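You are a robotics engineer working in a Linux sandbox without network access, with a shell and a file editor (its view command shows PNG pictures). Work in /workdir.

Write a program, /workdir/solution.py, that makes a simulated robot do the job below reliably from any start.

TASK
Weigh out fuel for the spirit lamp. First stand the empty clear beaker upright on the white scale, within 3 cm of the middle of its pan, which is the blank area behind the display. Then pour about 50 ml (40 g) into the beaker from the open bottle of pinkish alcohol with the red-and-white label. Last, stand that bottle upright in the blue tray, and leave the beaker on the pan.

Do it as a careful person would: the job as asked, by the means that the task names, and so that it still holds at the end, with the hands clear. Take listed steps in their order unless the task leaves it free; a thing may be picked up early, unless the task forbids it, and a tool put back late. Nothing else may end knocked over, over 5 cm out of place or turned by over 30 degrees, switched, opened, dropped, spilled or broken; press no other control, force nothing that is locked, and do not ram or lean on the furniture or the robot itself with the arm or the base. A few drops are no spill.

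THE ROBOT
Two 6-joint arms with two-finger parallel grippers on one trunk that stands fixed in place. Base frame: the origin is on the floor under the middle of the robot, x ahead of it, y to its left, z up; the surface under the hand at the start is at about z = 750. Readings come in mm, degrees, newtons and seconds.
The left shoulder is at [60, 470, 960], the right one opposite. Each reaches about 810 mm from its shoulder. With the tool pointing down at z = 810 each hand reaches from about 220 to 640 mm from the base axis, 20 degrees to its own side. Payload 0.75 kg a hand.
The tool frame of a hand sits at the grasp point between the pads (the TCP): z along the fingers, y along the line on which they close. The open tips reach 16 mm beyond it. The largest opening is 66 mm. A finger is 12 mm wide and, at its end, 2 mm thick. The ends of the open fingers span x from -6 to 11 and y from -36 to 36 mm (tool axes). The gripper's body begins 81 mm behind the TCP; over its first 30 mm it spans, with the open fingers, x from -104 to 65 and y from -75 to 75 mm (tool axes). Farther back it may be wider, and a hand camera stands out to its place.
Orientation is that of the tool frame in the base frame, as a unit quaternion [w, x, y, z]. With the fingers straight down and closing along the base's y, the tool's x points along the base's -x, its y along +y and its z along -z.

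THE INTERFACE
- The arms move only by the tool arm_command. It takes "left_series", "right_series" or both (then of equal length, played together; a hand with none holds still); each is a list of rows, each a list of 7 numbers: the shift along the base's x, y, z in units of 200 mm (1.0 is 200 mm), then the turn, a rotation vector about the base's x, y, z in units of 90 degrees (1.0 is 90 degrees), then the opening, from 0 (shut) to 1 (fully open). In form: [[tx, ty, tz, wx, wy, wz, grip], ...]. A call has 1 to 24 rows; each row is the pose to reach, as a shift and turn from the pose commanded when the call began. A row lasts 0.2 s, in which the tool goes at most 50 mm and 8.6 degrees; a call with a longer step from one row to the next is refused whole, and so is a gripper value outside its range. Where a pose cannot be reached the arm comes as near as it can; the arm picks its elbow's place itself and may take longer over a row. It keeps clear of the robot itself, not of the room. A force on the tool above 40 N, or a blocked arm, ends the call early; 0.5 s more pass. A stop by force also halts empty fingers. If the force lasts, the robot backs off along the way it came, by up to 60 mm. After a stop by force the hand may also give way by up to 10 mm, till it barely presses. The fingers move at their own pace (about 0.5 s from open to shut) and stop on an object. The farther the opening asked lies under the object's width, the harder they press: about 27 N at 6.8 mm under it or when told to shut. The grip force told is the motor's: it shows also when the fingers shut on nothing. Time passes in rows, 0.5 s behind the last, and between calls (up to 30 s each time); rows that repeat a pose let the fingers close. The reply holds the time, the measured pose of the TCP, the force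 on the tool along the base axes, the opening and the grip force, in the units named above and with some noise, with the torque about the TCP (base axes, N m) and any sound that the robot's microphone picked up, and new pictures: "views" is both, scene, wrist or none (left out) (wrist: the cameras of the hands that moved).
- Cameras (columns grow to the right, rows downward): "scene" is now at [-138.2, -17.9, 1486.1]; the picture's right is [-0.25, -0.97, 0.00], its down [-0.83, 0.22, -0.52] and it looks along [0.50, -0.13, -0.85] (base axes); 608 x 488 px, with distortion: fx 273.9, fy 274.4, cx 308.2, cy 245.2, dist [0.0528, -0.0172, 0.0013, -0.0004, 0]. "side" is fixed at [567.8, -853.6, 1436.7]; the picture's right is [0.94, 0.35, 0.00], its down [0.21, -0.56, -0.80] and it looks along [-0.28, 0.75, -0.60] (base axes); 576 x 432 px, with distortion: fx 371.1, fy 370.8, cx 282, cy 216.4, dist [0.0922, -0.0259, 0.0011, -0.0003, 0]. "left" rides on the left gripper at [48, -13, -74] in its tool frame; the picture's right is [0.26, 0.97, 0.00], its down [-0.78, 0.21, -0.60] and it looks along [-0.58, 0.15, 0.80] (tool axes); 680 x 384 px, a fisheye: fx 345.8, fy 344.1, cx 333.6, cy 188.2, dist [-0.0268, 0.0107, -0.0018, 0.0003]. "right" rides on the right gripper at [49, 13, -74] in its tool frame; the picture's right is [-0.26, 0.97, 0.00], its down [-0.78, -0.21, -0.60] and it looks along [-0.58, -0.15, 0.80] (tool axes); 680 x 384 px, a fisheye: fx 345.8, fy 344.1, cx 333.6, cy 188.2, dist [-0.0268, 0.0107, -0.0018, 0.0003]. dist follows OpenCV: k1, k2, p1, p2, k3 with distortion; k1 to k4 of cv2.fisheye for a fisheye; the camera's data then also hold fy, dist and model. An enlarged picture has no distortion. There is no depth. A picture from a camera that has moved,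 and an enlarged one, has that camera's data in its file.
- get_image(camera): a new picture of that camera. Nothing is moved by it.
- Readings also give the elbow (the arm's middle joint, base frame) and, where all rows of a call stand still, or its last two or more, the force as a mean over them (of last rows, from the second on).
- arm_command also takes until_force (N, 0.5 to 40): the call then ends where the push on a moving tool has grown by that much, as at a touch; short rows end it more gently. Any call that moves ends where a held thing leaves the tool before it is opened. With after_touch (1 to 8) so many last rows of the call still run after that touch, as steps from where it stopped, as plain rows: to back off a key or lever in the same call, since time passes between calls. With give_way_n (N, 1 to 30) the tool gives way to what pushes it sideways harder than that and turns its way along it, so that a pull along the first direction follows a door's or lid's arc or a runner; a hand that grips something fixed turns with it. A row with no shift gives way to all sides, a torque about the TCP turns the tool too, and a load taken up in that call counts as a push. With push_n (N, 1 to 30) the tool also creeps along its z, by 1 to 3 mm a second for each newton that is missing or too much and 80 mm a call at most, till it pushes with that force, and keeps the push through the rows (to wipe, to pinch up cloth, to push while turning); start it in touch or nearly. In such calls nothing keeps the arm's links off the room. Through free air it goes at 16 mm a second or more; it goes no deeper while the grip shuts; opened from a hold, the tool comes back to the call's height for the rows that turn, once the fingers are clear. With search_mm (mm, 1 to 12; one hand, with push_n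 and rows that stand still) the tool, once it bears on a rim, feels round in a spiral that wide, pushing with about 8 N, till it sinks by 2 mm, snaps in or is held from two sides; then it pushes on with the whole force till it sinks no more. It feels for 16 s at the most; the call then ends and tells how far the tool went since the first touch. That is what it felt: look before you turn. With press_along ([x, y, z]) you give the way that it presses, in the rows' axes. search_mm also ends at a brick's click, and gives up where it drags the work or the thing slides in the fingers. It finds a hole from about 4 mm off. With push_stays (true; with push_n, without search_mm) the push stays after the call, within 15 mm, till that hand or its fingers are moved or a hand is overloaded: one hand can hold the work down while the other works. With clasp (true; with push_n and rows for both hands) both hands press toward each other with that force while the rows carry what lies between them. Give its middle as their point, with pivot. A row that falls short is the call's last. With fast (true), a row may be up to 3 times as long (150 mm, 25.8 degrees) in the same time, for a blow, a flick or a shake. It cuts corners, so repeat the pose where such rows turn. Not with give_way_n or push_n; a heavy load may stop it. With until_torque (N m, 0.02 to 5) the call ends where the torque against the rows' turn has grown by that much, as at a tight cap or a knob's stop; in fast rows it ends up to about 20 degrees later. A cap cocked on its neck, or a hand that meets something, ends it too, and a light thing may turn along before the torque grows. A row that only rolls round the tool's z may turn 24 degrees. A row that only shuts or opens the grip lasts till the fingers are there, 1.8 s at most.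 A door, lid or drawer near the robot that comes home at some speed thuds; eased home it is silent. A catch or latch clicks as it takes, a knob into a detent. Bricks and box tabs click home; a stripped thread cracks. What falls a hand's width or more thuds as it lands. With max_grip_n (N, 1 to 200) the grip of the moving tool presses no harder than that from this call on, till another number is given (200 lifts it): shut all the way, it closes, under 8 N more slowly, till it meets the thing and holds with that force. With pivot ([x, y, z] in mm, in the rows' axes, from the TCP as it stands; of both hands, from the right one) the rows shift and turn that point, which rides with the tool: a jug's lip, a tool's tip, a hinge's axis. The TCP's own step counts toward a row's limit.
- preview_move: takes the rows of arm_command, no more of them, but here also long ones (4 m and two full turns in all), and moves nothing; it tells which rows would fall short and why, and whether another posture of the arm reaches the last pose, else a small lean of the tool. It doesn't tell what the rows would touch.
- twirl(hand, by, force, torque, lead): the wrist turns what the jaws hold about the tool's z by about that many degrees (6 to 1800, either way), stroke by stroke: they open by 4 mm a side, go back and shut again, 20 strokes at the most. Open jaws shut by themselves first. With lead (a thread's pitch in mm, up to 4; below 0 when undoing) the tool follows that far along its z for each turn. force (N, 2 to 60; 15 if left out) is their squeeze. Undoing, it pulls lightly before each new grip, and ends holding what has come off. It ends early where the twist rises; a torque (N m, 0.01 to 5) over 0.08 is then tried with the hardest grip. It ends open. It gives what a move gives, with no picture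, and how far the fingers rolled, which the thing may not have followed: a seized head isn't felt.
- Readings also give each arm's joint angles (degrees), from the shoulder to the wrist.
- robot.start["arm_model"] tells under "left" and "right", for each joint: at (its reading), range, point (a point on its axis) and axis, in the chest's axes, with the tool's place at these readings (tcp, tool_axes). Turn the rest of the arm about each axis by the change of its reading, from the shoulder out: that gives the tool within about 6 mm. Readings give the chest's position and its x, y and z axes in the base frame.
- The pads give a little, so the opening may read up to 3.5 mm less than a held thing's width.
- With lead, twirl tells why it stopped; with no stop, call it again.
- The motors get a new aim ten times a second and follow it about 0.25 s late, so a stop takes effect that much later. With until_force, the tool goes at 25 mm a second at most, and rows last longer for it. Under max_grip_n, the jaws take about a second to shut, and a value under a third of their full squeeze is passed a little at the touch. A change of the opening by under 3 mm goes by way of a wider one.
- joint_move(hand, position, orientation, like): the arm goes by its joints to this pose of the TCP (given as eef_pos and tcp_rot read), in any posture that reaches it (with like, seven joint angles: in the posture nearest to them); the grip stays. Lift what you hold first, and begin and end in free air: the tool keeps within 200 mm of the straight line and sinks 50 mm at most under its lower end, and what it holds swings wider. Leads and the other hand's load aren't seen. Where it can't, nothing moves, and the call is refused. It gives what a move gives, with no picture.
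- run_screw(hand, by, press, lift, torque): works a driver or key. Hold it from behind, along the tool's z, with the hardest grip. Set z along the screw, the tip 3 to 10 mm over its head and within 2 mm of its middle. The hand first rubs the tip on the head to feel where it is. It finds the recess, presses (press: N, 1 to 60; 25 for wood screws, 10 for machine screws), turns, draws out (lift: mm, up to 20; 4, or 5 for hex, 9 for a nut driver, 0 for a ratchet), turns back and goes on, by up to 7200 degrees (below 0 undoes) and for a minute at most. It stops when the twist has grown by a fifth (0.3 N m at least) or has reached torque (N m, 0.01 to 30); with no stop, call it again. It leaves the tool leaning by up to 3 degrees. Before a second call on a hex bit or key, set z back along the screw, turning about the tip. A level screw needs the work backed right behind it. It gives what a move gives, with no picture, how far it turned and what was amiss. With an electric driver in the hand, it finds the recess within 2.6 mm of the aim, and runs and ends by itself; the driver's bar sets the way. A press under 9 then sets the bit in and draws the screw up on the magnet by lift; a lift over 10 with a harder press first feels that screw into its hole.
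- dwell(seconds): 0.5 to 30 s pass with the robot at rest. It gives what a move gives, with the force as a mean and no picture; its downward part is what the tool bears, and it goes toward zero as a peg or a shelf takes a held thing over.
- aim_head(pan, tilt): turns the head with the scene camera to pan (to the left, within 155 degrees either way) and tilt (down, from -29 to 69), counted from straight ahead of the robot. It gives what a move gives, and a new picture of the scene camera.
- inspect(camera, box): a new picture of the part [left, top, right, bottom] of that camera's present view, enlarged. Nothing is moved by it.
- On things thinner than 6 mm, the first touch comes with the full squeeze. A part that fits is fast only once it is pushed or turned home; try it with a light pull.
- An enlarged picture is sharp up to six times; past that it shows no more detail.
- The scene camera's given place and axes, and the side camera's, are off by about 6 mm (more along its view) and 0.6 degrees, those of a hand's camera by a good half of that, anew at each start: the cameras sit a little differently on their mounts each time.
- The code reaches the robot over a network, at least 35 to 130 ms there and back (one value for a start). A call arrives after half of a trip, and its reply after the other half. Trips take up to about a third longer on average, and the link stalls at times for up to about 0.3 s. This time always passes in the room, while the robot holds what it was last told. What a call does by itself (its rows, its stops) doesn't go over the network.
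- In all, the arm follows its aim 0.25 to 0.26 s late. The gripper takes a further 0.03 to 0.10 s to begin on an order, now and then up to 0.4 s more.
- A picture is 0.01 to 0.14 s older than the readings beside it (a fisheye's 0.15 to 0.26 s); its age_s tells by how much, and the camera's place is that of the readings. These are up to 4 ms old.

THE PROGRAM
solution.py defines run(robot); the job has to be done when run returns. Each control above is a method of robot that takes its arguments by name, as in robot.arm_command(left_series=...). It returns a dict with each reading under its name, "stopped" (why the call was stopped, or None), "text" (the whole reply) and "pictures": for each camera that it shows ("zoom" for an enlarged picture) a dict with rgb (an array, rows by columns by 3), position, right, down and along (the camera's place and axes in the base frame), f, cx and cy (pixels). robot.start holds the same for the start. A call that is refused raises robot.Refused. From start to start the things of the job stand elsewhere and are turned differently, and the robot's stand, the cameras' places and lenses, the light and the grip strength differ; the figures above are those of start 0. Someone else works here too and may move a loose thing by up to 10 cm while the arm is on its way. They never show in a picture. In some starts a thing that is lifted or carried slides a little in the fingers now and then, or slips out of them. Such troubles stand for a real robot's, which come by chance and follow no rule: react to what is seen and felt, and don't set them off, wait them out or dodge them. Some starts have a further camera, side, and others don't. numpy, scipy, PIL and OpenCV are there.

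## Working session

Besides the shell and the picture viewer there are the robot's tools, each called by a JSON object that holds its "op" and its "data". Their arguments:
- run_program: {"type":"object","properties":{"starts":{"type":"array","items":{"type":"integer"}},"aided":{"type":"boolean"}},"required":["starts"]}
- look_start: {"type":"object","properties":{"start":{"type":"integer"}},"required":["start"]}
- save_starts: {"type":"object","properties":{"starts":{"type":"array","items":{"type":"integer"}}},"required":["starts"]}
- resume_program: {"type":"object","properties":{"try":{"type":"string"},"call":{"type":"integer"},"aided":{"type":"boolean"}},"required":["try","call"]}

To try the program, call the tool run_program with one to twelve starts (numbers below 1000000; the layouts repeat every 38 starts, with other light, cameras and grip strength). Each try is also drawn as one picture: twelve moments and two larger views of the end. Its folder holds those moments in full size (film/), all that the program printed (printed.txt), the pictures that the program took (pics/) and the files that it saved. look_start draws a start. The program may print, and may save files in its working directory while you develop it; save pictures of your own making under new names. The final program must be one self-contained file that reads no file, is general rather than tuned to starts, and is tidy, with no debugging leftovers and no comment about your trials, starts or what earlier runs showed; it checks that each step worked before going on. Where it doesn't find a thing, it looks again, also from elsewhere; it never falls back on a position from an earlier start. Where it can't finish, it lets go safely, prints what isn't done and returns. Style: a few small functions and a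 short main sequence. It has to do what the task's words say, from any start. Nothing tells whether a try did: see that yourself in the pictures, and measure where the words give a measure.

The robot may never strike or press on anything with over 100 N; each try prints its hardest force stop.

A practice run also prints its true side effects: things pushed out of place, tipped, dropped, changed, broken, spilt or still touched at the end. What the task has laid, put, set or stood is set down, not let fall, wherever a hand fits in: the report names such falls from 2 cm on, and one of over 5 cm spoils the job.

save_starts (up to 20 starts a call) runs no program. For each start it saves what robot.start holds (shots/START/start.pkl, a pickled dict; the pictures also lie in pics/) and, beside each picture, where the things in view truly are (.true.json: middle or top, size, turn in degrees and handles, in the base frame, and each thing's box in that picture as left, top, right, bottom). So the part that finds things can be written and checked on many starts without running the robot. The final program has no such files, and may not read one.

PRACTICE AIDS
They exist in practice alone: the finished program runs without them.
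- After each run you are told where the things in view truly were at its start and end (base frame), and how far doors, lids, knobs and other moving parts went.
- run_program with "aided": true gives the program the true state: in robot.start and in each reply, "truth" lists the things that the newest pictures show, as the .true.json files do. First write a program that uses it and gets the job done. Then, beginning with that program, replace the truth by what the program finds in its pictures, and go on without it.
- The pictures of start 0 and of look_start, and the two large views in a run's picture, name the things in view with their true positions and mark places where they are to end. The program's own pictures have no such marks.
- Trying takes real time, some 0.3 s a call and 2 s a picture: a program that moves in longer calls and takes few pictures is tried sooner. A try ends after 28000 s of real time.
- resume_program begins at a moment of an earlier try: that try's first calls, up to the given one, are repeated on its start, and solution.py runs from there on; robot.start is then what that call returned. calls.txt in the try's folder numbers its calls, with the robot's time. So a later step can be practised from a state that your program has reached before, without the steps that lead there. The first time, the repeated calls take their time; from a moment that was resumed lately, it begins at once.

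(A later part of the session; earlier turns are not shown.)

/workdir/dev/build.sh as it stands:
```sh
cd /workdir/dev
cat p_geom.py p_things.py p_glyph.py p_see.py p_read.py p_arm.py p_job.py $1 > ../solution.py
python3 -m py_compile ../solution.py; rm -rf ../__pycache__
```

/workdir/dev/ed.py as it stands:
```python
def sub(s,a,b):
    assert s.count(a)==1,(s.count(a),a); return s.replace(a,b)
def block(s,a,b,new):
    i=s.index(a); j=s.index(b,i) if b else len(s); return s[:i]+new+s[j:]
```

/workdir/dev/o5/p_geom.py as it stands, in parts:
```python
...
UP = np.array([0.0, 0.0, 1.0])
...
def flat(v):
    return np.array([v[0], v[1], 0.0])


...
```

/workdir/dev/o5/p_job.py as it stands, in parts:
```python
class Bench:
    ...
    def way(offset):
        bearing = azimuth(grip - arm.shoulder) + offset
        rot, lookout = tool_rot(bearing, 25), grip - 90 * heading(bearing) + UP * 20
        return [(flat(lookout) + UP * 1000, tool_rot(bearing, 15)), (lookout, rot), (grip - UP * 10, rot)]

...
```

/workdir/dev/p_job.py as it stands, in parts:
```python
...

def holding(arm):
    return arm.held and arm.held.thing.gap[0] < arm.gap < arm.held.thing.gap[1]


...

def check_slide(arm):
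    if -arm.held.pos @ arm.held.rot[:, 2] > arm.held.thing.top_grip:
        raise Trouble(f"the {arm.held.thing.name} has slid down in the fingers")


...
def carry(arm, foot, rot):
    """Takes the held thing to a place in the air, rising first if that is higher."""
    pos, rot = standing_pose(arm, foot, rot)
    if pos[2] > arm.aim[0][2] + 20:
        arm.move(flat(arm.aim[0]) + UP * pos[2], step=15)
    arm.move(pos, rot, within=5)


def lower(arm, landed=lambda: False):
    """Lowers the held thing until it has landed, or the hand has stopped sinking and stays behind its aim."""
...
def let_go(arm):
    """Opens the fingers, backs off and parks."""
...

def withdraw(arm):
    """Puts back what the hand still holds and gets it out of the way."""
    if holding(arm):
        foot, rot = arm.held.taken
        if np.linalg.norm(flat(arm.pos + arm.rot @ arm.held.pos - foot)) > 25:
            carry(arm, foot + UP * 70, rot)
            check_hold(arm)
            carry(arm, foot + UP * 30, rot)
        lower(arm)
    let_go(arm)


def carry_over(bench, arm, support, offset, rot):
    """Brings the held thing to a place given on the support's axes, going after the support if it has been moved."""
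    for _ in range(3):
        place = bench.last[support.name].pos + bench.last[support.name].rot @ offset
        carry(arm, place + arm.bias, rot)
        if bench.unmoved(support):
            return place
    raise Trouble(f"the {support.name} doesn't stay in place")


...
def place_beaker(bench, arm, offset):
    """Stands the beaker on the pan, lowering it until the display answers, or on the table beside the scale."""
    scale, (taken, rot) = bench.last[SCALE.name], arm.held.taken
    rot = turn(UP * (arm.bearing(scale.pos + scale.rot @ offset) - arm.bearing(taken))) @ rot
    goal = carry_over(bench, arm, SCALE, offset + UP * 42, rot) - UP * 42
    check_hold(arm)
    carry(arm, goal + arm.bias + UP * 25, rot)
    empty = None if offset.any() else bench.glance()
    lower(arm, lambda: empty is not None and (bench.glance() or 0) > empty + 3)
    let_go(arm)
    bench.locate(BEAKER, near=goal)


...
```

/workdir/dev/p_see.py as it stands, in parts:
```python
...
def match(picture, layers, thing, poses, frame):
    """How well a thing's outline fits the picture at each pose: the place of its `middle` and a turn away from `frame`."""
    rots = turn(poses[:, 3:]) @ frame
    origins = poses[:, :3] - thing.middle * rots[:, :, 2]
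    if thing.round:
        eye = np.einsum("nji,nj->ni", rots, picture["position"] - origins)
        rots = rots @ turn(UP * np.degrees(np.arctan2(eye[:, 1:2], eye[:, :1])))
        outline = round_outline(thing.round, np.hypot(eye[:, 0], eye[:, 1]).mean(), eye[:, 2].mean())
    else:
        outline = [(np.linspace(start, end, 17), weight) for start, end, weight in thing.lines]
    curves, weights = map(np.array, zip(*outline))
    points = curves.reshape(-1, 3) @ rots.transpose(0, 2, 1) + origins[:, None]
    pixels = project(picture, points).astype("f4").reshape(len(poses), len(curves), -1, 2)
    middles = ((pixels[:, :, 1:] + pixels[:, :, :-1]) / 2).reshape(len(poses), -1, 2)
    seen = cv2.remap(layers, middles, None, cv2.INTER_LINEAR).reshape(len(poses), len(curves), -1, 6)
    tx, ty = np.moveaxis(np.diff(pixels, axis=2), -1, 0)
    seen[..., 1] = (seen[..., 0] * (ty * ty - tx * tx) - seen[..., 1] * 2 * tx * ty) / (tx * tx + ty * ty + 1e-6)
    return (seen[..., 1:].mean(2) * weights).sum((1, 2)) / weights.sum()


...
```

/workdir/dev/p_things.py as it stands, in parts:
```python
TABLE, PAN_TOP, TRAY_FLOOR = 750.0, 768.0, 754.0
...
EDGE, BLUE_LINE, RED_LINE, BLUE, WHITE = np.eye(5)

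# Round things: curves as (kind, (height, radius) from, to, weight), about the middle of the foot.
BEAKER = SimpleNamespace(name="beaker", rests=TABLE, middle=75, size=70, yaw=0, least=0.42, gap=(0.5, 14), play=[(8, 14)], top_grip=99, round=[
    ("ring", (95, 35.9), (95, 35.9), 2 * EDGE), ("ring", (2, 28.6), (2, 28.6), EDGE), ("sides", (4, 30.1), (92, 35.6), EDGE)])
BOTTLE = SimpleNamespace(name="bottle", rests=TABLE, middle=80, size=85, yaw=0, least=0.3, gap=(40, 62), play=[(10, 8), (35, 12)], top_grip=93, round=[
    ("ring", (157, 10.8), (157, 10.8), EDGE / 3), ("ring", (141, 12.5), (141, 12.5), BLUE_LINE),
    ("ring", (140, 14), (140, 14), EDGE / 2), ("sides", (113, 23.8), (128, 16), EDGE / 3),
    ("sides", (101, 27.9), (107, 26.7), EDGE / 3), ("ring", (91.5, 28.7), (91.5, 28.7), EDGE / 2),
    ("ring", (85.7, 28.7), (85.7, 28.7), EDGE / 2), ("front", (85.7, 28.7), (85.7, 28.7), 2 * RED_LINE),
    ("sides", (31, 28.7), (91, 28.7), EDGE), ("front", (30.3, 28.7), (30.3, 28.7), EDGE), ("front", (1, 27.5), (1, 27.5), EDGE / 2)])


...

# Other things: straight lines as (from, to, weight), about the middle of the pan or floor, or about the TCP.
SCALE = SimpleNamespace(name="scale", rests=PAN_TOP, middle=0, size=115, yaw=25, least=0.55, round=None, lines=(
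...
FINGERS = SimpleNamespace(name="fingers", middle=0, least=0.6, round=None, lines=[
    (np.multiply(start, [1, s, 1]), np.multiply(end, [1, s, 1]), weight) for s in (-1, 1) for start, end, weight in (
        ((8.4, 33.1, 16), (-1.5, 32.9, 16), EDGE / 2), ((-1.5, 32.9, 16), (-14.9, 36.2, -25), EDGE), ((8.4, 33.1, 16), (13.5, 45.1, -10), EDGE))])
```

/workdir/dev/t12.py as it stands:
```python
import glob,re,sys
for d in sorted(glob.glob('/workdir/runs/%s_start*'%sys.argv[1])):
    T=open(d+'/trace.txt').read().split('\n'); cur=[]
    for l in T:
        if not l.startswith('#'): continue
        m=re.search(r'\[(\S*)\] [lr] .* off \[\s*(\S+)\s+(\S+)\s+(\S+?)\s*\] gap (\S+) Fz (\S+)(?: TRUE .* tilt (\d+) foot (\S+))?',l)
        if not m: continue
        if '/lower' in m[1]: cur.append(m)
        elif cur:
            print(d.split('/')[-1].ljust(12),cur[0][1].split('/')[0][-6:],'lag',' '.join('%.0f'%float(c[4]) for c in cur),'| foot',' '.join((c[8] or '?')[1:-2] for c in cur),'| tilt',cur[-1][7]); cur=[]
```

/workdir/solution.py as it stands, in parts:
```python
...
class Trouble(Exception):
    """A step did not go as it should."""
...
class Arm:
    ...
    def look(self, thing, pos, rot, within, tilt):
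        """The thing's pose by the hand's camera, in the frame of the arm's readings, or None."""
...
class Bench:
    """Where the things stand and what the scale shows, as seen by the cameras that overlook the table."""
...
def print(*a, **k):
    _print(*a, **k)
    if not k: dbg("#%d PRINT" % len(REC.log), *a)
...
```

```bash
cd /workdir/dev; python3 - <<'E'
from ed import *
s=open('p_job.py').read()
s=block(s,'def holding(arm):','def check_slide(','''def measure_hold(arm):
    """Measures anew how the thing sits in the fingers, where the hand's camera can tell."""
    held = arm.held
    for within, tilt in held.thing.play:
        seen = arm.look(held.thing, arm.pos + arm.rot @ held.pos, arm.rot @ held.rot, within, tilt)
        if seen:
            held.pos, held.rot = (seen.pos - arm.pos) @ arm.rot, arm.rot.T @ seen.rot
            return


def check_hold(arm):
    narrowest, widest = arm.held.thing.gap
    if not narrowest < arm.gap < widest:
        raise Trouble(f"the {arm.held.thing.name} is not properly in the fingers")
    measure_hold(arm)


''')
s=block(s,'def withdraw(arm):','def carry_over(','''def withdraw(arm):
    """Puts back what the hand still holds and gets it out of the way."""
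    if arm.held and arm.gap > BEAKER.gap[0]:
        foot, rot = arm.held.taken
        if np.linalg.norm(flat(arm.pos + arm.rot @ arm.held.pos - foot)) > 25:
            for height in (70, 30):
                measure_hold(arm)
                carry(arm, foot + UP * height, rot)
        lower(arm)
    let_go(arm)


''')
open('p_job.py','w').write(s)
t=open('p_things.py').read()
t=sub(t,'''# Round things: curves as (kind, (height, radius) from, to, weight), about the middle of the foot.
BEAKER = SimpleNamespace(name="beaker", rests=TABLE, middle=75, size=70, yaw=0, least=0.42, gap=(0.5, 14), play=[(8, 14)], top_grip=99, round=[
    ("ring", (95, 35.9), (95, 35.9), 2 * EDGE), ("ring", (2, 28.6), (2, 28.6), EDGE), ("sides", (4, 30.1), (92, 35.6), EDGE)])
BOTTLE = SimpleNamespace(name="bottle", rests=TABLE, middle=80, size=85, yaw=0, least=0.3, gap=(40, 62), play=[(10, 8), (35, 12)], top_grip=93, round=[
    ("ring", (157, 10.8), (157, 10.8), EDGE / 3), ("ring", (141, 12.5), (141, 12.5), BLUE_LINE),
    ("ring", (140, 14), (140, 14), EDGE / 2), ("sides", (113, 23.8), (128, 16), EDGE / 3),
    ("sides", (101, 27.9), (107, 26.7), EDGE / 3), ("ring", (91.5, 28.7), (91.5, 28.7), EDGE / 2),
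    ("ring", (85.7, 28.7), (85.7, 28.7), EDGE / 2), ("front", (85.7, 28.7), (85.7, 28.7), 2 * RED_LINE),
    ("sides", (31, 28.7), (91, 28.7), EDGE), ("front", (30.3, 28.7), (30.3, 28.7), EDGE), ("front", (1, 27.5), (1, 27.5), EDGE / 2)])
''','''# A thing `rests` at a height, lies within `size` of its `middle`, may be turned by `yaw` and needs a score of `least`.
# Held, it leaves a `gap` between the fingers, may shift by its `play` (mm, degrees) and is gripped below `top_grip`.
# The outline of a `round` thing is curves (kind, (height, radius) from, to, weight) about the middle of its foot.
BEAKER = SimpleNamespace(
    name="beaker", rests=TABLE, middle=75, size=70, yaw=0, least=0.42, gap=(0.5, 14), play=[(8, 14)], top_grip=99,
    round=[("ring", (95, 35.9), (95, 35.9), 2 * EDGE), ("ring", (2, 28.6), (2, 28.6), EDGE),
           ("sides", (4, 30.1), (92, 35.6), EDGE)])
BOTTLE = SimpleNamespace(
    name="bottle", rests=TABLE, middle=80, size=85, yaw=0, least=0.3, gap=(40, 62), play=[(10, 8), (35, 12)], top_grip=93,
    round=[("ring", (157, 10.8), (157, 10.8), EDGE / 3), ("ring", (141, 12.5), (141, 12.5), BLUE_LINE),
           ("ring", (140, 14), (140, 14), EDGE / 2), ("sides", (113, 23.8), (128, 16), EDGE / 3),
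           ("sides", (101, 27.9), (107, 26.7), EDGE / 3), ("ring", (91.5, 28.7), (91.5, 28.7), EDGE / 2),
           ("ring", (85.7, 28.7), (85.7, 28.7), EDGE / 2), ("front", (85.7, 28.7), (85.7, 28.7), 2 * RED_LINE),
           ("sides", (31, 28.7), (91, 28.7), EDGE), ("front", (30.3, 28.7), (30.3, 28.7), EDGE),
           ("front", (1, 27.5), (1, 27.5), EDGE / 2)])
''')
t=sub(t,'# Other things: straight lines as (from, to, weight), about the middle of the pan or floor, or about the TCP.','# Other outlines are straight `lines` (from, to, weight) about the middle of the pan or floor, or about the TCP.')
t=sub(t,'''    (np.multiply(start, [1, s, 1]), np.multiply(end, [1, s, 1]), weight) for s in (-1, 1) for start, end, weight in (
        ((8.4, 33.1, 16), (-1.5, 32.9, 16), EDGE / 2), ((-1.5, 32.9, 16), (-14.9, 36.2, -25), EDGE), ((8.4, 33.1, 16), (13.5, 45.1, -10), EDGE))])
''','''    (np.multiply(start, [1, s, 1]), np.multiply(end, [1, s, 1]), weight) for s in (-1, 1) for start, end, weight in (
        ((8.4, 33.1, 16), (-1.5, 32.9, 16), EDGE / 2), ((-1.5, 32.9, 16), (-14.9, 36.2, -25), EDGE),
        ((8.4, 33.1, 16), (13.5, 45.1, -10), EDGE))])
''')
open('p_things.py','w').write(t)
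g=open('p_geom.py').read()
if not g.startswith('"""'):
    g='''"""Weighs out lamp fuel: beaker onto the scale, 40 g of alcohol into it, bottle into the tray.

Things are found by fitting their outlines to the pictures; the pour is metered by reading the scale's display.
Lengths are in mm and angles in degrees, in the base frame unless said otherwise.
"""
'''+g
open('p_geom.py','w').write(g)
E
sh build.sh; cd ..; wc solution.py; awk 'length>130{print FILENAME":"NR": "length}' solution.py
python3 - <<'E'
import ast,re,builtins
src=open('/workdir/solution.py').read(); tree=ast.parse(src)
defs=[n.name for n in ast.walk(tree) if isinstance(n,(ast.FunctionDef,ast.ClassDef))]
names=[n.id for n in ast.walk(tree) if isinstance(n,ast.Name) and isinstance(n.ctx,ast.Store)]
attrs=[n.attr for n in ast.walk(tree) if isinstance(n,ast.Attribute) and isinstance(n.ctx,ast.Store)]
loads={n.id for n in ast.walk(tree) if isinstance(n,ast.Name) and isinstance(n.ctx,ast.Load)}|{n.attr for n in ast.walk(tree) if isinstance(n,ast.Attribute) and isinstance(n.ctx,ast.Load)}
print('unused',{d for d in defs+names+attrs if d not in loads})
args={a.arg for n in ast.walk(tree) if isinstance(n,(ast.FunctionDef,ast.Lambda)) for a in n.args.args+([n.args.kwarg] if n.args.kwarg else [])}
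print('undefined',{n.id for n in ast.walk(tree) if isinstance(n,ast.Name)}-set(defs+names)-args-set(dir(builtins))-{'np','cv2','Rotation','SimpleNamespace','trouble'})
for f in ast.walk(tree):
    if isinstance(f,ast.FunctionDef):
        st={n.id for n in ast.walk(f) if isinstance(n,ast.Name) and isinstance(n.ctx,ast.Store)}|{a.arg for a in f.args.args}
        ld={n.id for n in ast.walk(f) if isinstance(n,ast.Name) and isinstance(n.ctx,ast.Load)}
        if st-ld-{'_','self'}: print(f.name,st-ld-{'_','self'})
print('longest',sorted(((f.end_lineno-f.lineno+1,f.name) for f in ast.walk(tree) if isinstance(f,ast.FunctionDef)))[-5:])
print(re.findall(r'truth|open\(|pickle|dbg',src))
E
```

```text
  786  4786 37224 solution.py
solution.py:157: 134
solution.py:198: 132
solution.py:485: 135
unused {'run', '__init__', '_'}
undefined {'places'}
longest [(19, 'project'), (19, 'trickle'), (20, 'locate'), (21, 'fit'), (22, '__init__')]
[]
```

```bash
cd /workdir/dev; python3 - <<'E'
from ed import *
for name,pairs in {
 'p_see.py':[('''    """How well a thing's outline fits the picture at each pose: the place of its `middle` and a turn away from `frame`."""''','''    """How well a thing's outline fits at each pose: the place of its `middle` and a turn away from `frame`."""''')],
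}.items():
    s=open(name).read()
    for a,b in pairs: s=sub(s,a,b)
    open(name,'w').write(s)
E
sh build.sh; awk 'length>130{print NR": "$0}' ../solution.py
cat p_rec.py > p_fault.py; cat >> p_fault.py <<'E'
ATTEMPTS = 10
_done = set()
def _once(key):
    if key not in _done:
        _done.add(key); raise Trouble("test fault: " + key)
_carry_over, _take_aim, _weigh = carry_over, take_aim, Bench.weigh
def carry_over(bench, arm, support, offset, rot):
    r = _carry_over(bench, arm, support, offset, rot); _once("over the " + support.name); return r
def take_aim(*a):
    r = _take_aim(*a); _once("beside the beaker"); return r
def _w(self):
    g = _weigh(self)
    if self.tare is not None and g > self.tare + 18: _once("mid-pour")
    return g
Bench.weigh = _w
E
sh build.sh p_fault.py
```

```text
157:         spans = {"ring": [(-1.57, 1.57), (1.57, 4.71)], "front": [(-0.9 * limb, 0.9 * limb)], "sides": [(limb, limb), (-limb, -limb)]}
198:             score = match(picture, layers, thing, cloud, frame) - 0.01 * (np.maximum(np.abs(cloud - guess) - spread, 0) ** 2).sum(1)
485:     arm.held = SimpleNamespace(thing=thing, pos=(seen.pos - arm.pos) @ arm.rot, rot=arm.rot.T @ seen.rot, taken=(seen.pos, arm.aim[1]))
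```

{"op": "run_program", "data": {"starts": [0,10,14], "aided": true}}

```text
start 0: the program ran to its end; ended at 443 s after 451 calls; force stops 0; side effects: none; picture: runs/016_start0/film.png
truly, at the start (base frame, mm): water beaker middle [416.0, 218.0, 798.0], turned 152.0 degrees; kitchen scale pan top [418.0, -2.0, 768.0], turned -90.0 degrees; alcohol bottle middle [379.0, -294.0, 829.0], turned -69.0 degrees; finished tray top [537.0, -354.0, 754.0], turned -96.0 degrees; kitchen scale tare button middle [314.0, -57.0, 769.0], slid to -0.0 (shut 0.0, open 2.0); kitchen scale middle [400.0, -2.0, 759.0], turned -90.0 degrees; green mixing bowl middle [580.0, 108.0, 788.0], turned -90.0 degrees; blue job tray middle [537.0, -354.0, 765.0], turned -96.0 degrees; plaster mixing spatula middle [633.0, -11.0, 755.0], turned -28.0 degrees
truly, at the end (base frame, mm): water beaker middle [419.0, -2.0, 816.0], turned 129.0 degrees; kitchen scale pan top [418.0, -2.0, 768.0], turned -90.0 degrees; alcohol bottle middle [537.0, -351.0, 833.0], turned -66.0 degrees; finished tray top [537.0, -354.0, 754.0], turned -96.0 degrees; yellow note middle [692.0, -532.0, 1027.0], turned -90.0 degrees; white plastic dish middle [705.0, -514.0, 1067.0], turned -90.0 degrees; beige note middle [693.0, -647.0, 1012.0], turned -90.0 degrees; blue job tray middle [537.0, -354.0, 765.0], turned -96.0 degrees; cream note middle [685.0, -728.0, 1012.0], turned -90.0 degrees; black phone middle [713.0, -380.0, 829.0], turned -46.0 degrees; mint cast with wax rim middle [583.0, -737.0, 766.0], turned -88.0 degrees; grey phone stand middle [709.0, -491.0, 766.0], turned -96.0 degrees; tooth case lid middle [700.0, -658.0, 780.0], turned to -0.0 degrees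 (shut 0.0, open 150.0); tooth case middle [700.0, -658.0, 772.0], turned -86.0 degrees; grinding bur middle [665.0, -733.0, 786.0], turned 149.0 degrees; yellow study cast middle [787.0, -630.0, 1074.0], turned -100.0 degrees
truly, parts that move: kitchen scale tare button slides from 0 (shut) to 2 (open) mm: -0 at the start, -0 to -0 on the way, -0 at the end; articulator upper arm turns from 0 (shut) to 115 (open) degrees: -0 at the start, -0 to -0 on the way, -0 at the end; top bench drawer unit drawer slides from 0 (shut) to 495 (open) mm: 0 at the start, 0 to 0 on the way, 0 at the end; tooth case lid turns from 0 (shut) to 150 (open) degrees: -0 at the start, -0 to -0 on the way, -0 at the end
the beaker is not where the left hand expects it
test fault: over the scale
the bottle has slid down in the fingers
test fault: beside the beaker
test fault: mid-pour
test fault: over the tray
Done: 43 g poured.

start 10: the program ran to its end; ended at 430 s after 439 calls; force stops 0; side effects: none; picture: runs/016_start10/film.png
truly, at the start (base frame, mm): water beaker middle [414.0, 122.0, 798.0], turned 110.0 degrees; kitchen scale pan top [418.0, -104.0, 768.0], turned -90.0 degrees; alcohol bottle middle [286.0, -245.0, 829.0], turned 52.0 degrees; finished tray top [519.0, -381.0, 754.0], turned -77.0 degrees; kitchen scale tare button middle [314.0, -159.0, 769.0], slid to -0.0 (shut 0.0, open 2.0); kitchen scale middle [400.0, -104.0, 759.0], turned -90.0 degrees; green mixing bowl middle [580.0, 6.0, 788.0], turned -90.0 degrees; blue job tray middle [519.0, -381.0, 765.0], turned -77.0 degrees
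truly, at the end (base frame, mm): water beaker middle [421.0, -103.0, 816.0], turned 89.0 degrees; kitchen scale pan top [418.0, -104.0, 768.0], turned -90.0 degrees; alcohol bottle middle [520.0, -379.0, 833.0], turned 26.0 degrees; finished tray top [519.0, -381.0, 754.0], turned -77.0 degrees; yellow note middle [692.0, -582.0, 1027.0], turned -90.0 degrees; blue job tray middle [519.0, -381.0, 765.0], turned -77.0 degrees; white plastic dish middle [705.0, -564.0, 1067.0], turned -90.0 degrees; beige note middle [693.0, -697.0, 1012.0], turned -90.0 degrees; black phone middle [713.0, -430.0, 829.0], turned -46.0 degrees; grey phone stand middle [709.0, -541.0, 766.0], turned -96.0 degrees; cream note middle [685.0, -778.0, 1012.0], turned -90.0 degrees; bagged cast middle [751.0, -625.0, 796.0], turned 60.0 degrees; mint cast with wax rim middle [583.0, -787.0, 766.0], turned -88.0 degrees; yellow study cast middle [787.0, -680.0, 1074.0], turned -100.0 degrees; tooth case lid middle [700.0, -708.0, 780.0], turned to -0.0 degrees (shut 0.0, open 150.0); tooth case middle [700.0, -708.0, 772.0], turned -86.0 degrees
truly, parts that move: kitchen scale tare button slides from 0 (shut) to 2 (open) mm: -0 at the start, -0 to -0 on the way, -0 at the end; articulator upper arm turns from 0 (shut) to 115 (open) degrees: -0 at the start, -0 to -0 on the way, -0 at the end; top bench drawer unit drawer slides from 0 (shut) to 495 (open) mm: 0 at the start, 0 to 0 on the way, 0 at the end; tooth case lid turns from 0 (shut) to 150 (open) degrees: -0 at the start, -0 to -0 on the way, -0 at the end
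test fault: over the scale
test fault: beside the beaker
test fault: mid-pour
test fault: over the tray
Done: 42 g poured.

start 14: the program ran to its end; ended at 397 s after 400 calls; force stops 0; side effects: none; picture: runs/016_start14/film.png
truly, at the start (base frame, mm): water beaker middle [305.0, 295.0, 798.0], turned 157.0 degrees; kitchen scale pan top [418.0, 104.0, 768.0], turned -90.0 degrees; alcohol bottle middle [325.0, -60.0, 829.0], turned 51.0 degrees; finished tray top [623.0, -97.0, 754.0], turned -26.0 degrees; kitchen scale tare button middle [314.0, 49.0, 769.0], slid to -0.0 (shut 0.0, open 2.0); kitchen scale middle [400.0, 104.0, 759.0], turned -90.0 degrees; green mixing bowl middle [580.0, 214.0, 788.0], turned -90.0 degrees; plaster mixing spatula middle [633.0, 95.0, 755.0], turned -28.0 degrees; articulator upper arm middle [701.0, 264.0, 804.0], turned to -0.0 degrees (shut 0.0, open 115.0); brass hinge articulator middle [715.0, 264.0, 785.0], turned -90.0 degrees; top bench drawer unit drawer middle [499.0, 150.0, 636.0], slid to 0.0 (shut 0.0, open 495.0)
truly, at the end (base frame, mm): water beaker middle [420.0, 104.0, 816.0], turned 139.0 degrees; kitchen scale pan top [418.0, 104.0, 768.0], turned -90.0 degrees; alcohol bottle middle [622.0, -94.0, 833.0], turned 49.0 degrees; finished tray top [623.0, -97.0, 754.0], turned -26.0 degrees; yellow note middle [692.0, -532.0, 1027.0], turned -90.0 degrees; white plastic dish middle [705.0, -514.0, 1067.0], turned -90.0 degrees; beige note middle [693.0, -647.0, 1012.0], turned -90.0 degrees; cream note middle [685.0, -728.0, 1012.0], turned -90.0 degrees; black phone middle [713.0, -380.0, 829.0], turned -46.0 degrees; mint cast with wax rim middle [582.0,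 -738.0, 766.0], turned -88.0 degrees; grey phone stand middle [708.0, -491.0, 766.0], turned -96.0 degrees; tooth case lid middle [700.0, -658.0, 780.0], turned to -0.0 degrees (shut 0.0, open 150.0); yellow study cast middle [787.0, -630.0, 1074.0], turned -100.0 degrees; grinding bur middle [665.0, -733.0, 786.0], turned 149.0 degrees; tooth case middle [700.0, -658.0, 772.0], turned -86.0 degrees; grinding bur middle [670.0, -712.0, 782.0], turned 1.0 degrees
truly, parts that move: kitchen scale tare button slides from 0 (shut) to 2 (open) mm: -0 at the start, -0 to -0 on the way, -0 at the end; articulator upper arm turns from 0 (shut) to 115 (open) degrees: -0 at the start, -0 to -0 on the way, -0 at the end; top bench drawer unit drawer slides from 0 (shut) to 495 (open) mm: 0 at the start, 0 to 0 on the way, 0 at the end; second bench drawer unit drawer slides from 0 (shut) to 495 (open) mm: 0 at the start, 0 to 0 on the way, 0 at the end; tooth case lid turns from 0 (shut) to 150 (open) degrees: -0 at the start, -0 to -0 on the way, -0 at the end
test fault: over the scale
test fault: beside the beaker
test fault: mid-pour
test fault: over the tray
Done: 41 g poured.
```

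```bash
cd /workdir/dev; for s in 0 10 14; do grep -E "grams|PRINT" ../runs/016_start$s/trace.txt | awk '{if($2=="grams") printf "%s ",$3; else printf "| "}' | sed -e 's/\(30 \)\{3,\}/30.. /g'; echo; done; python3 t12.py 016 | awk '{print substr($1,10),$2,$(NF-3),"t"$NF}' | paste - - - - - - -
```

```text
| | 0 0 0 0 0 0 0 172 30 | 30 | 30.. 34 39 43 47 51 | 53 53 53 53 53 53 53 53 53 53 53 53 53 53 53 53 53 53 53 53 55 59 63 67 69 71 73 73 | 73 73 | 
| 0 0 0 0 0 0 0 3 1256 30 | 30.. 33 36 40 42 46 51 | 52 52 52 52 52 52 52 52 52 52 52 52 52 52 52 52 52 52 54 57 61 64 67 70 72 72 | 72 72 | 
| 0 0 0 0 0 0 83 30 | 30.. 31 34 37 42 46 51 | 52 52 52 52 52 52 52 52 52 52 52 52 52 52 52 52 52 52 52 52 52 53 56 60 64 66 69 71 71 | 71 71 | 
0 thdraw 50 t1	0 beaker 68 t1	0 thdraw 50 t2	0 thdraw 50 t1	0 thdraw 50 t0	0 thdraw 50 t1	0 bottle 54 t0
10 thdraw 49 t3	10 beaker 49 t2	10 beaker 67 t3	10 thdraw 50 t0	10 thdraw 50 t1	10 thdraw 50 t1	10 bottle 54 t1
14 thdraw 49 t2	14 beaker 67 t3	14 thdraw 49 t2	14 thdraw 50 t2	14 thdraw 49 t2	14 bottle 53 t3	
```

```bash
cd /workdir/dev; python3 - <<'E'
from ed import *
s=open('p_see.py').read()
s=sub(s,'''        spans = {"ring": [(-1.57, 1.57), (1.57, 4.71)], "front": [(-0.9 * limb, 0.9 * limb)], "sides": [(limb, limb), (-limb, -limb)]}
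''','''        spans = {"ring": [(-1.57, 1.57), (1.57, 4.71)], "front": [(-0.9 * limb, 0.9 * limb)],
                 "sides": [(limb, limb), (-limb, -limb)]}
''')
s=sub(s,'''            score = match(picture, layers, thing, cloud, frame) - 0.01 * (np.maximum(np.abs(cloud - guess) - spread, 0) ** 2).sum(1)
''','''            beyond = np.maximum(np.abs(cloud - guess) - spread, 0)
            score = match(picture, layers, thing, cloud, frame) - 0.01 * (beyond ** 2).sum(1)
''')
open('p_see.py','w').write(s)
s=open('p_job.py').read()
s=sub(s,'''    arm.held = SimpleNamespace(thing=thing, pos=(seen.pos - arm.pos) @ arm.rot, rot=arm.rot.T @ seen.rot, taken=(seen.pos, arm.aim[1]))
''','''    arm.held = SimpleNamespace(thing=thing, taken=(seen.pos, arm.aim[1]),
                               pos=(seen.pos - arm.pos) @ arm.rot, rot=arm.rot.T @ seen.rot)
''')
s=sub(s,'> empty + 3)','> empty + 1)')
open('p_job.py','w').write(s)
E
sh build.sh; cd ..; awk 'length>130' solution.py; grep -cE "truth|Recorder|test fault|pickle" solution.py; md5sum solution.py; cp solution.py dev/final_v1.py
```

```text
0
b60ea372ba69c2b926f41b751b241e03  solution.py
```

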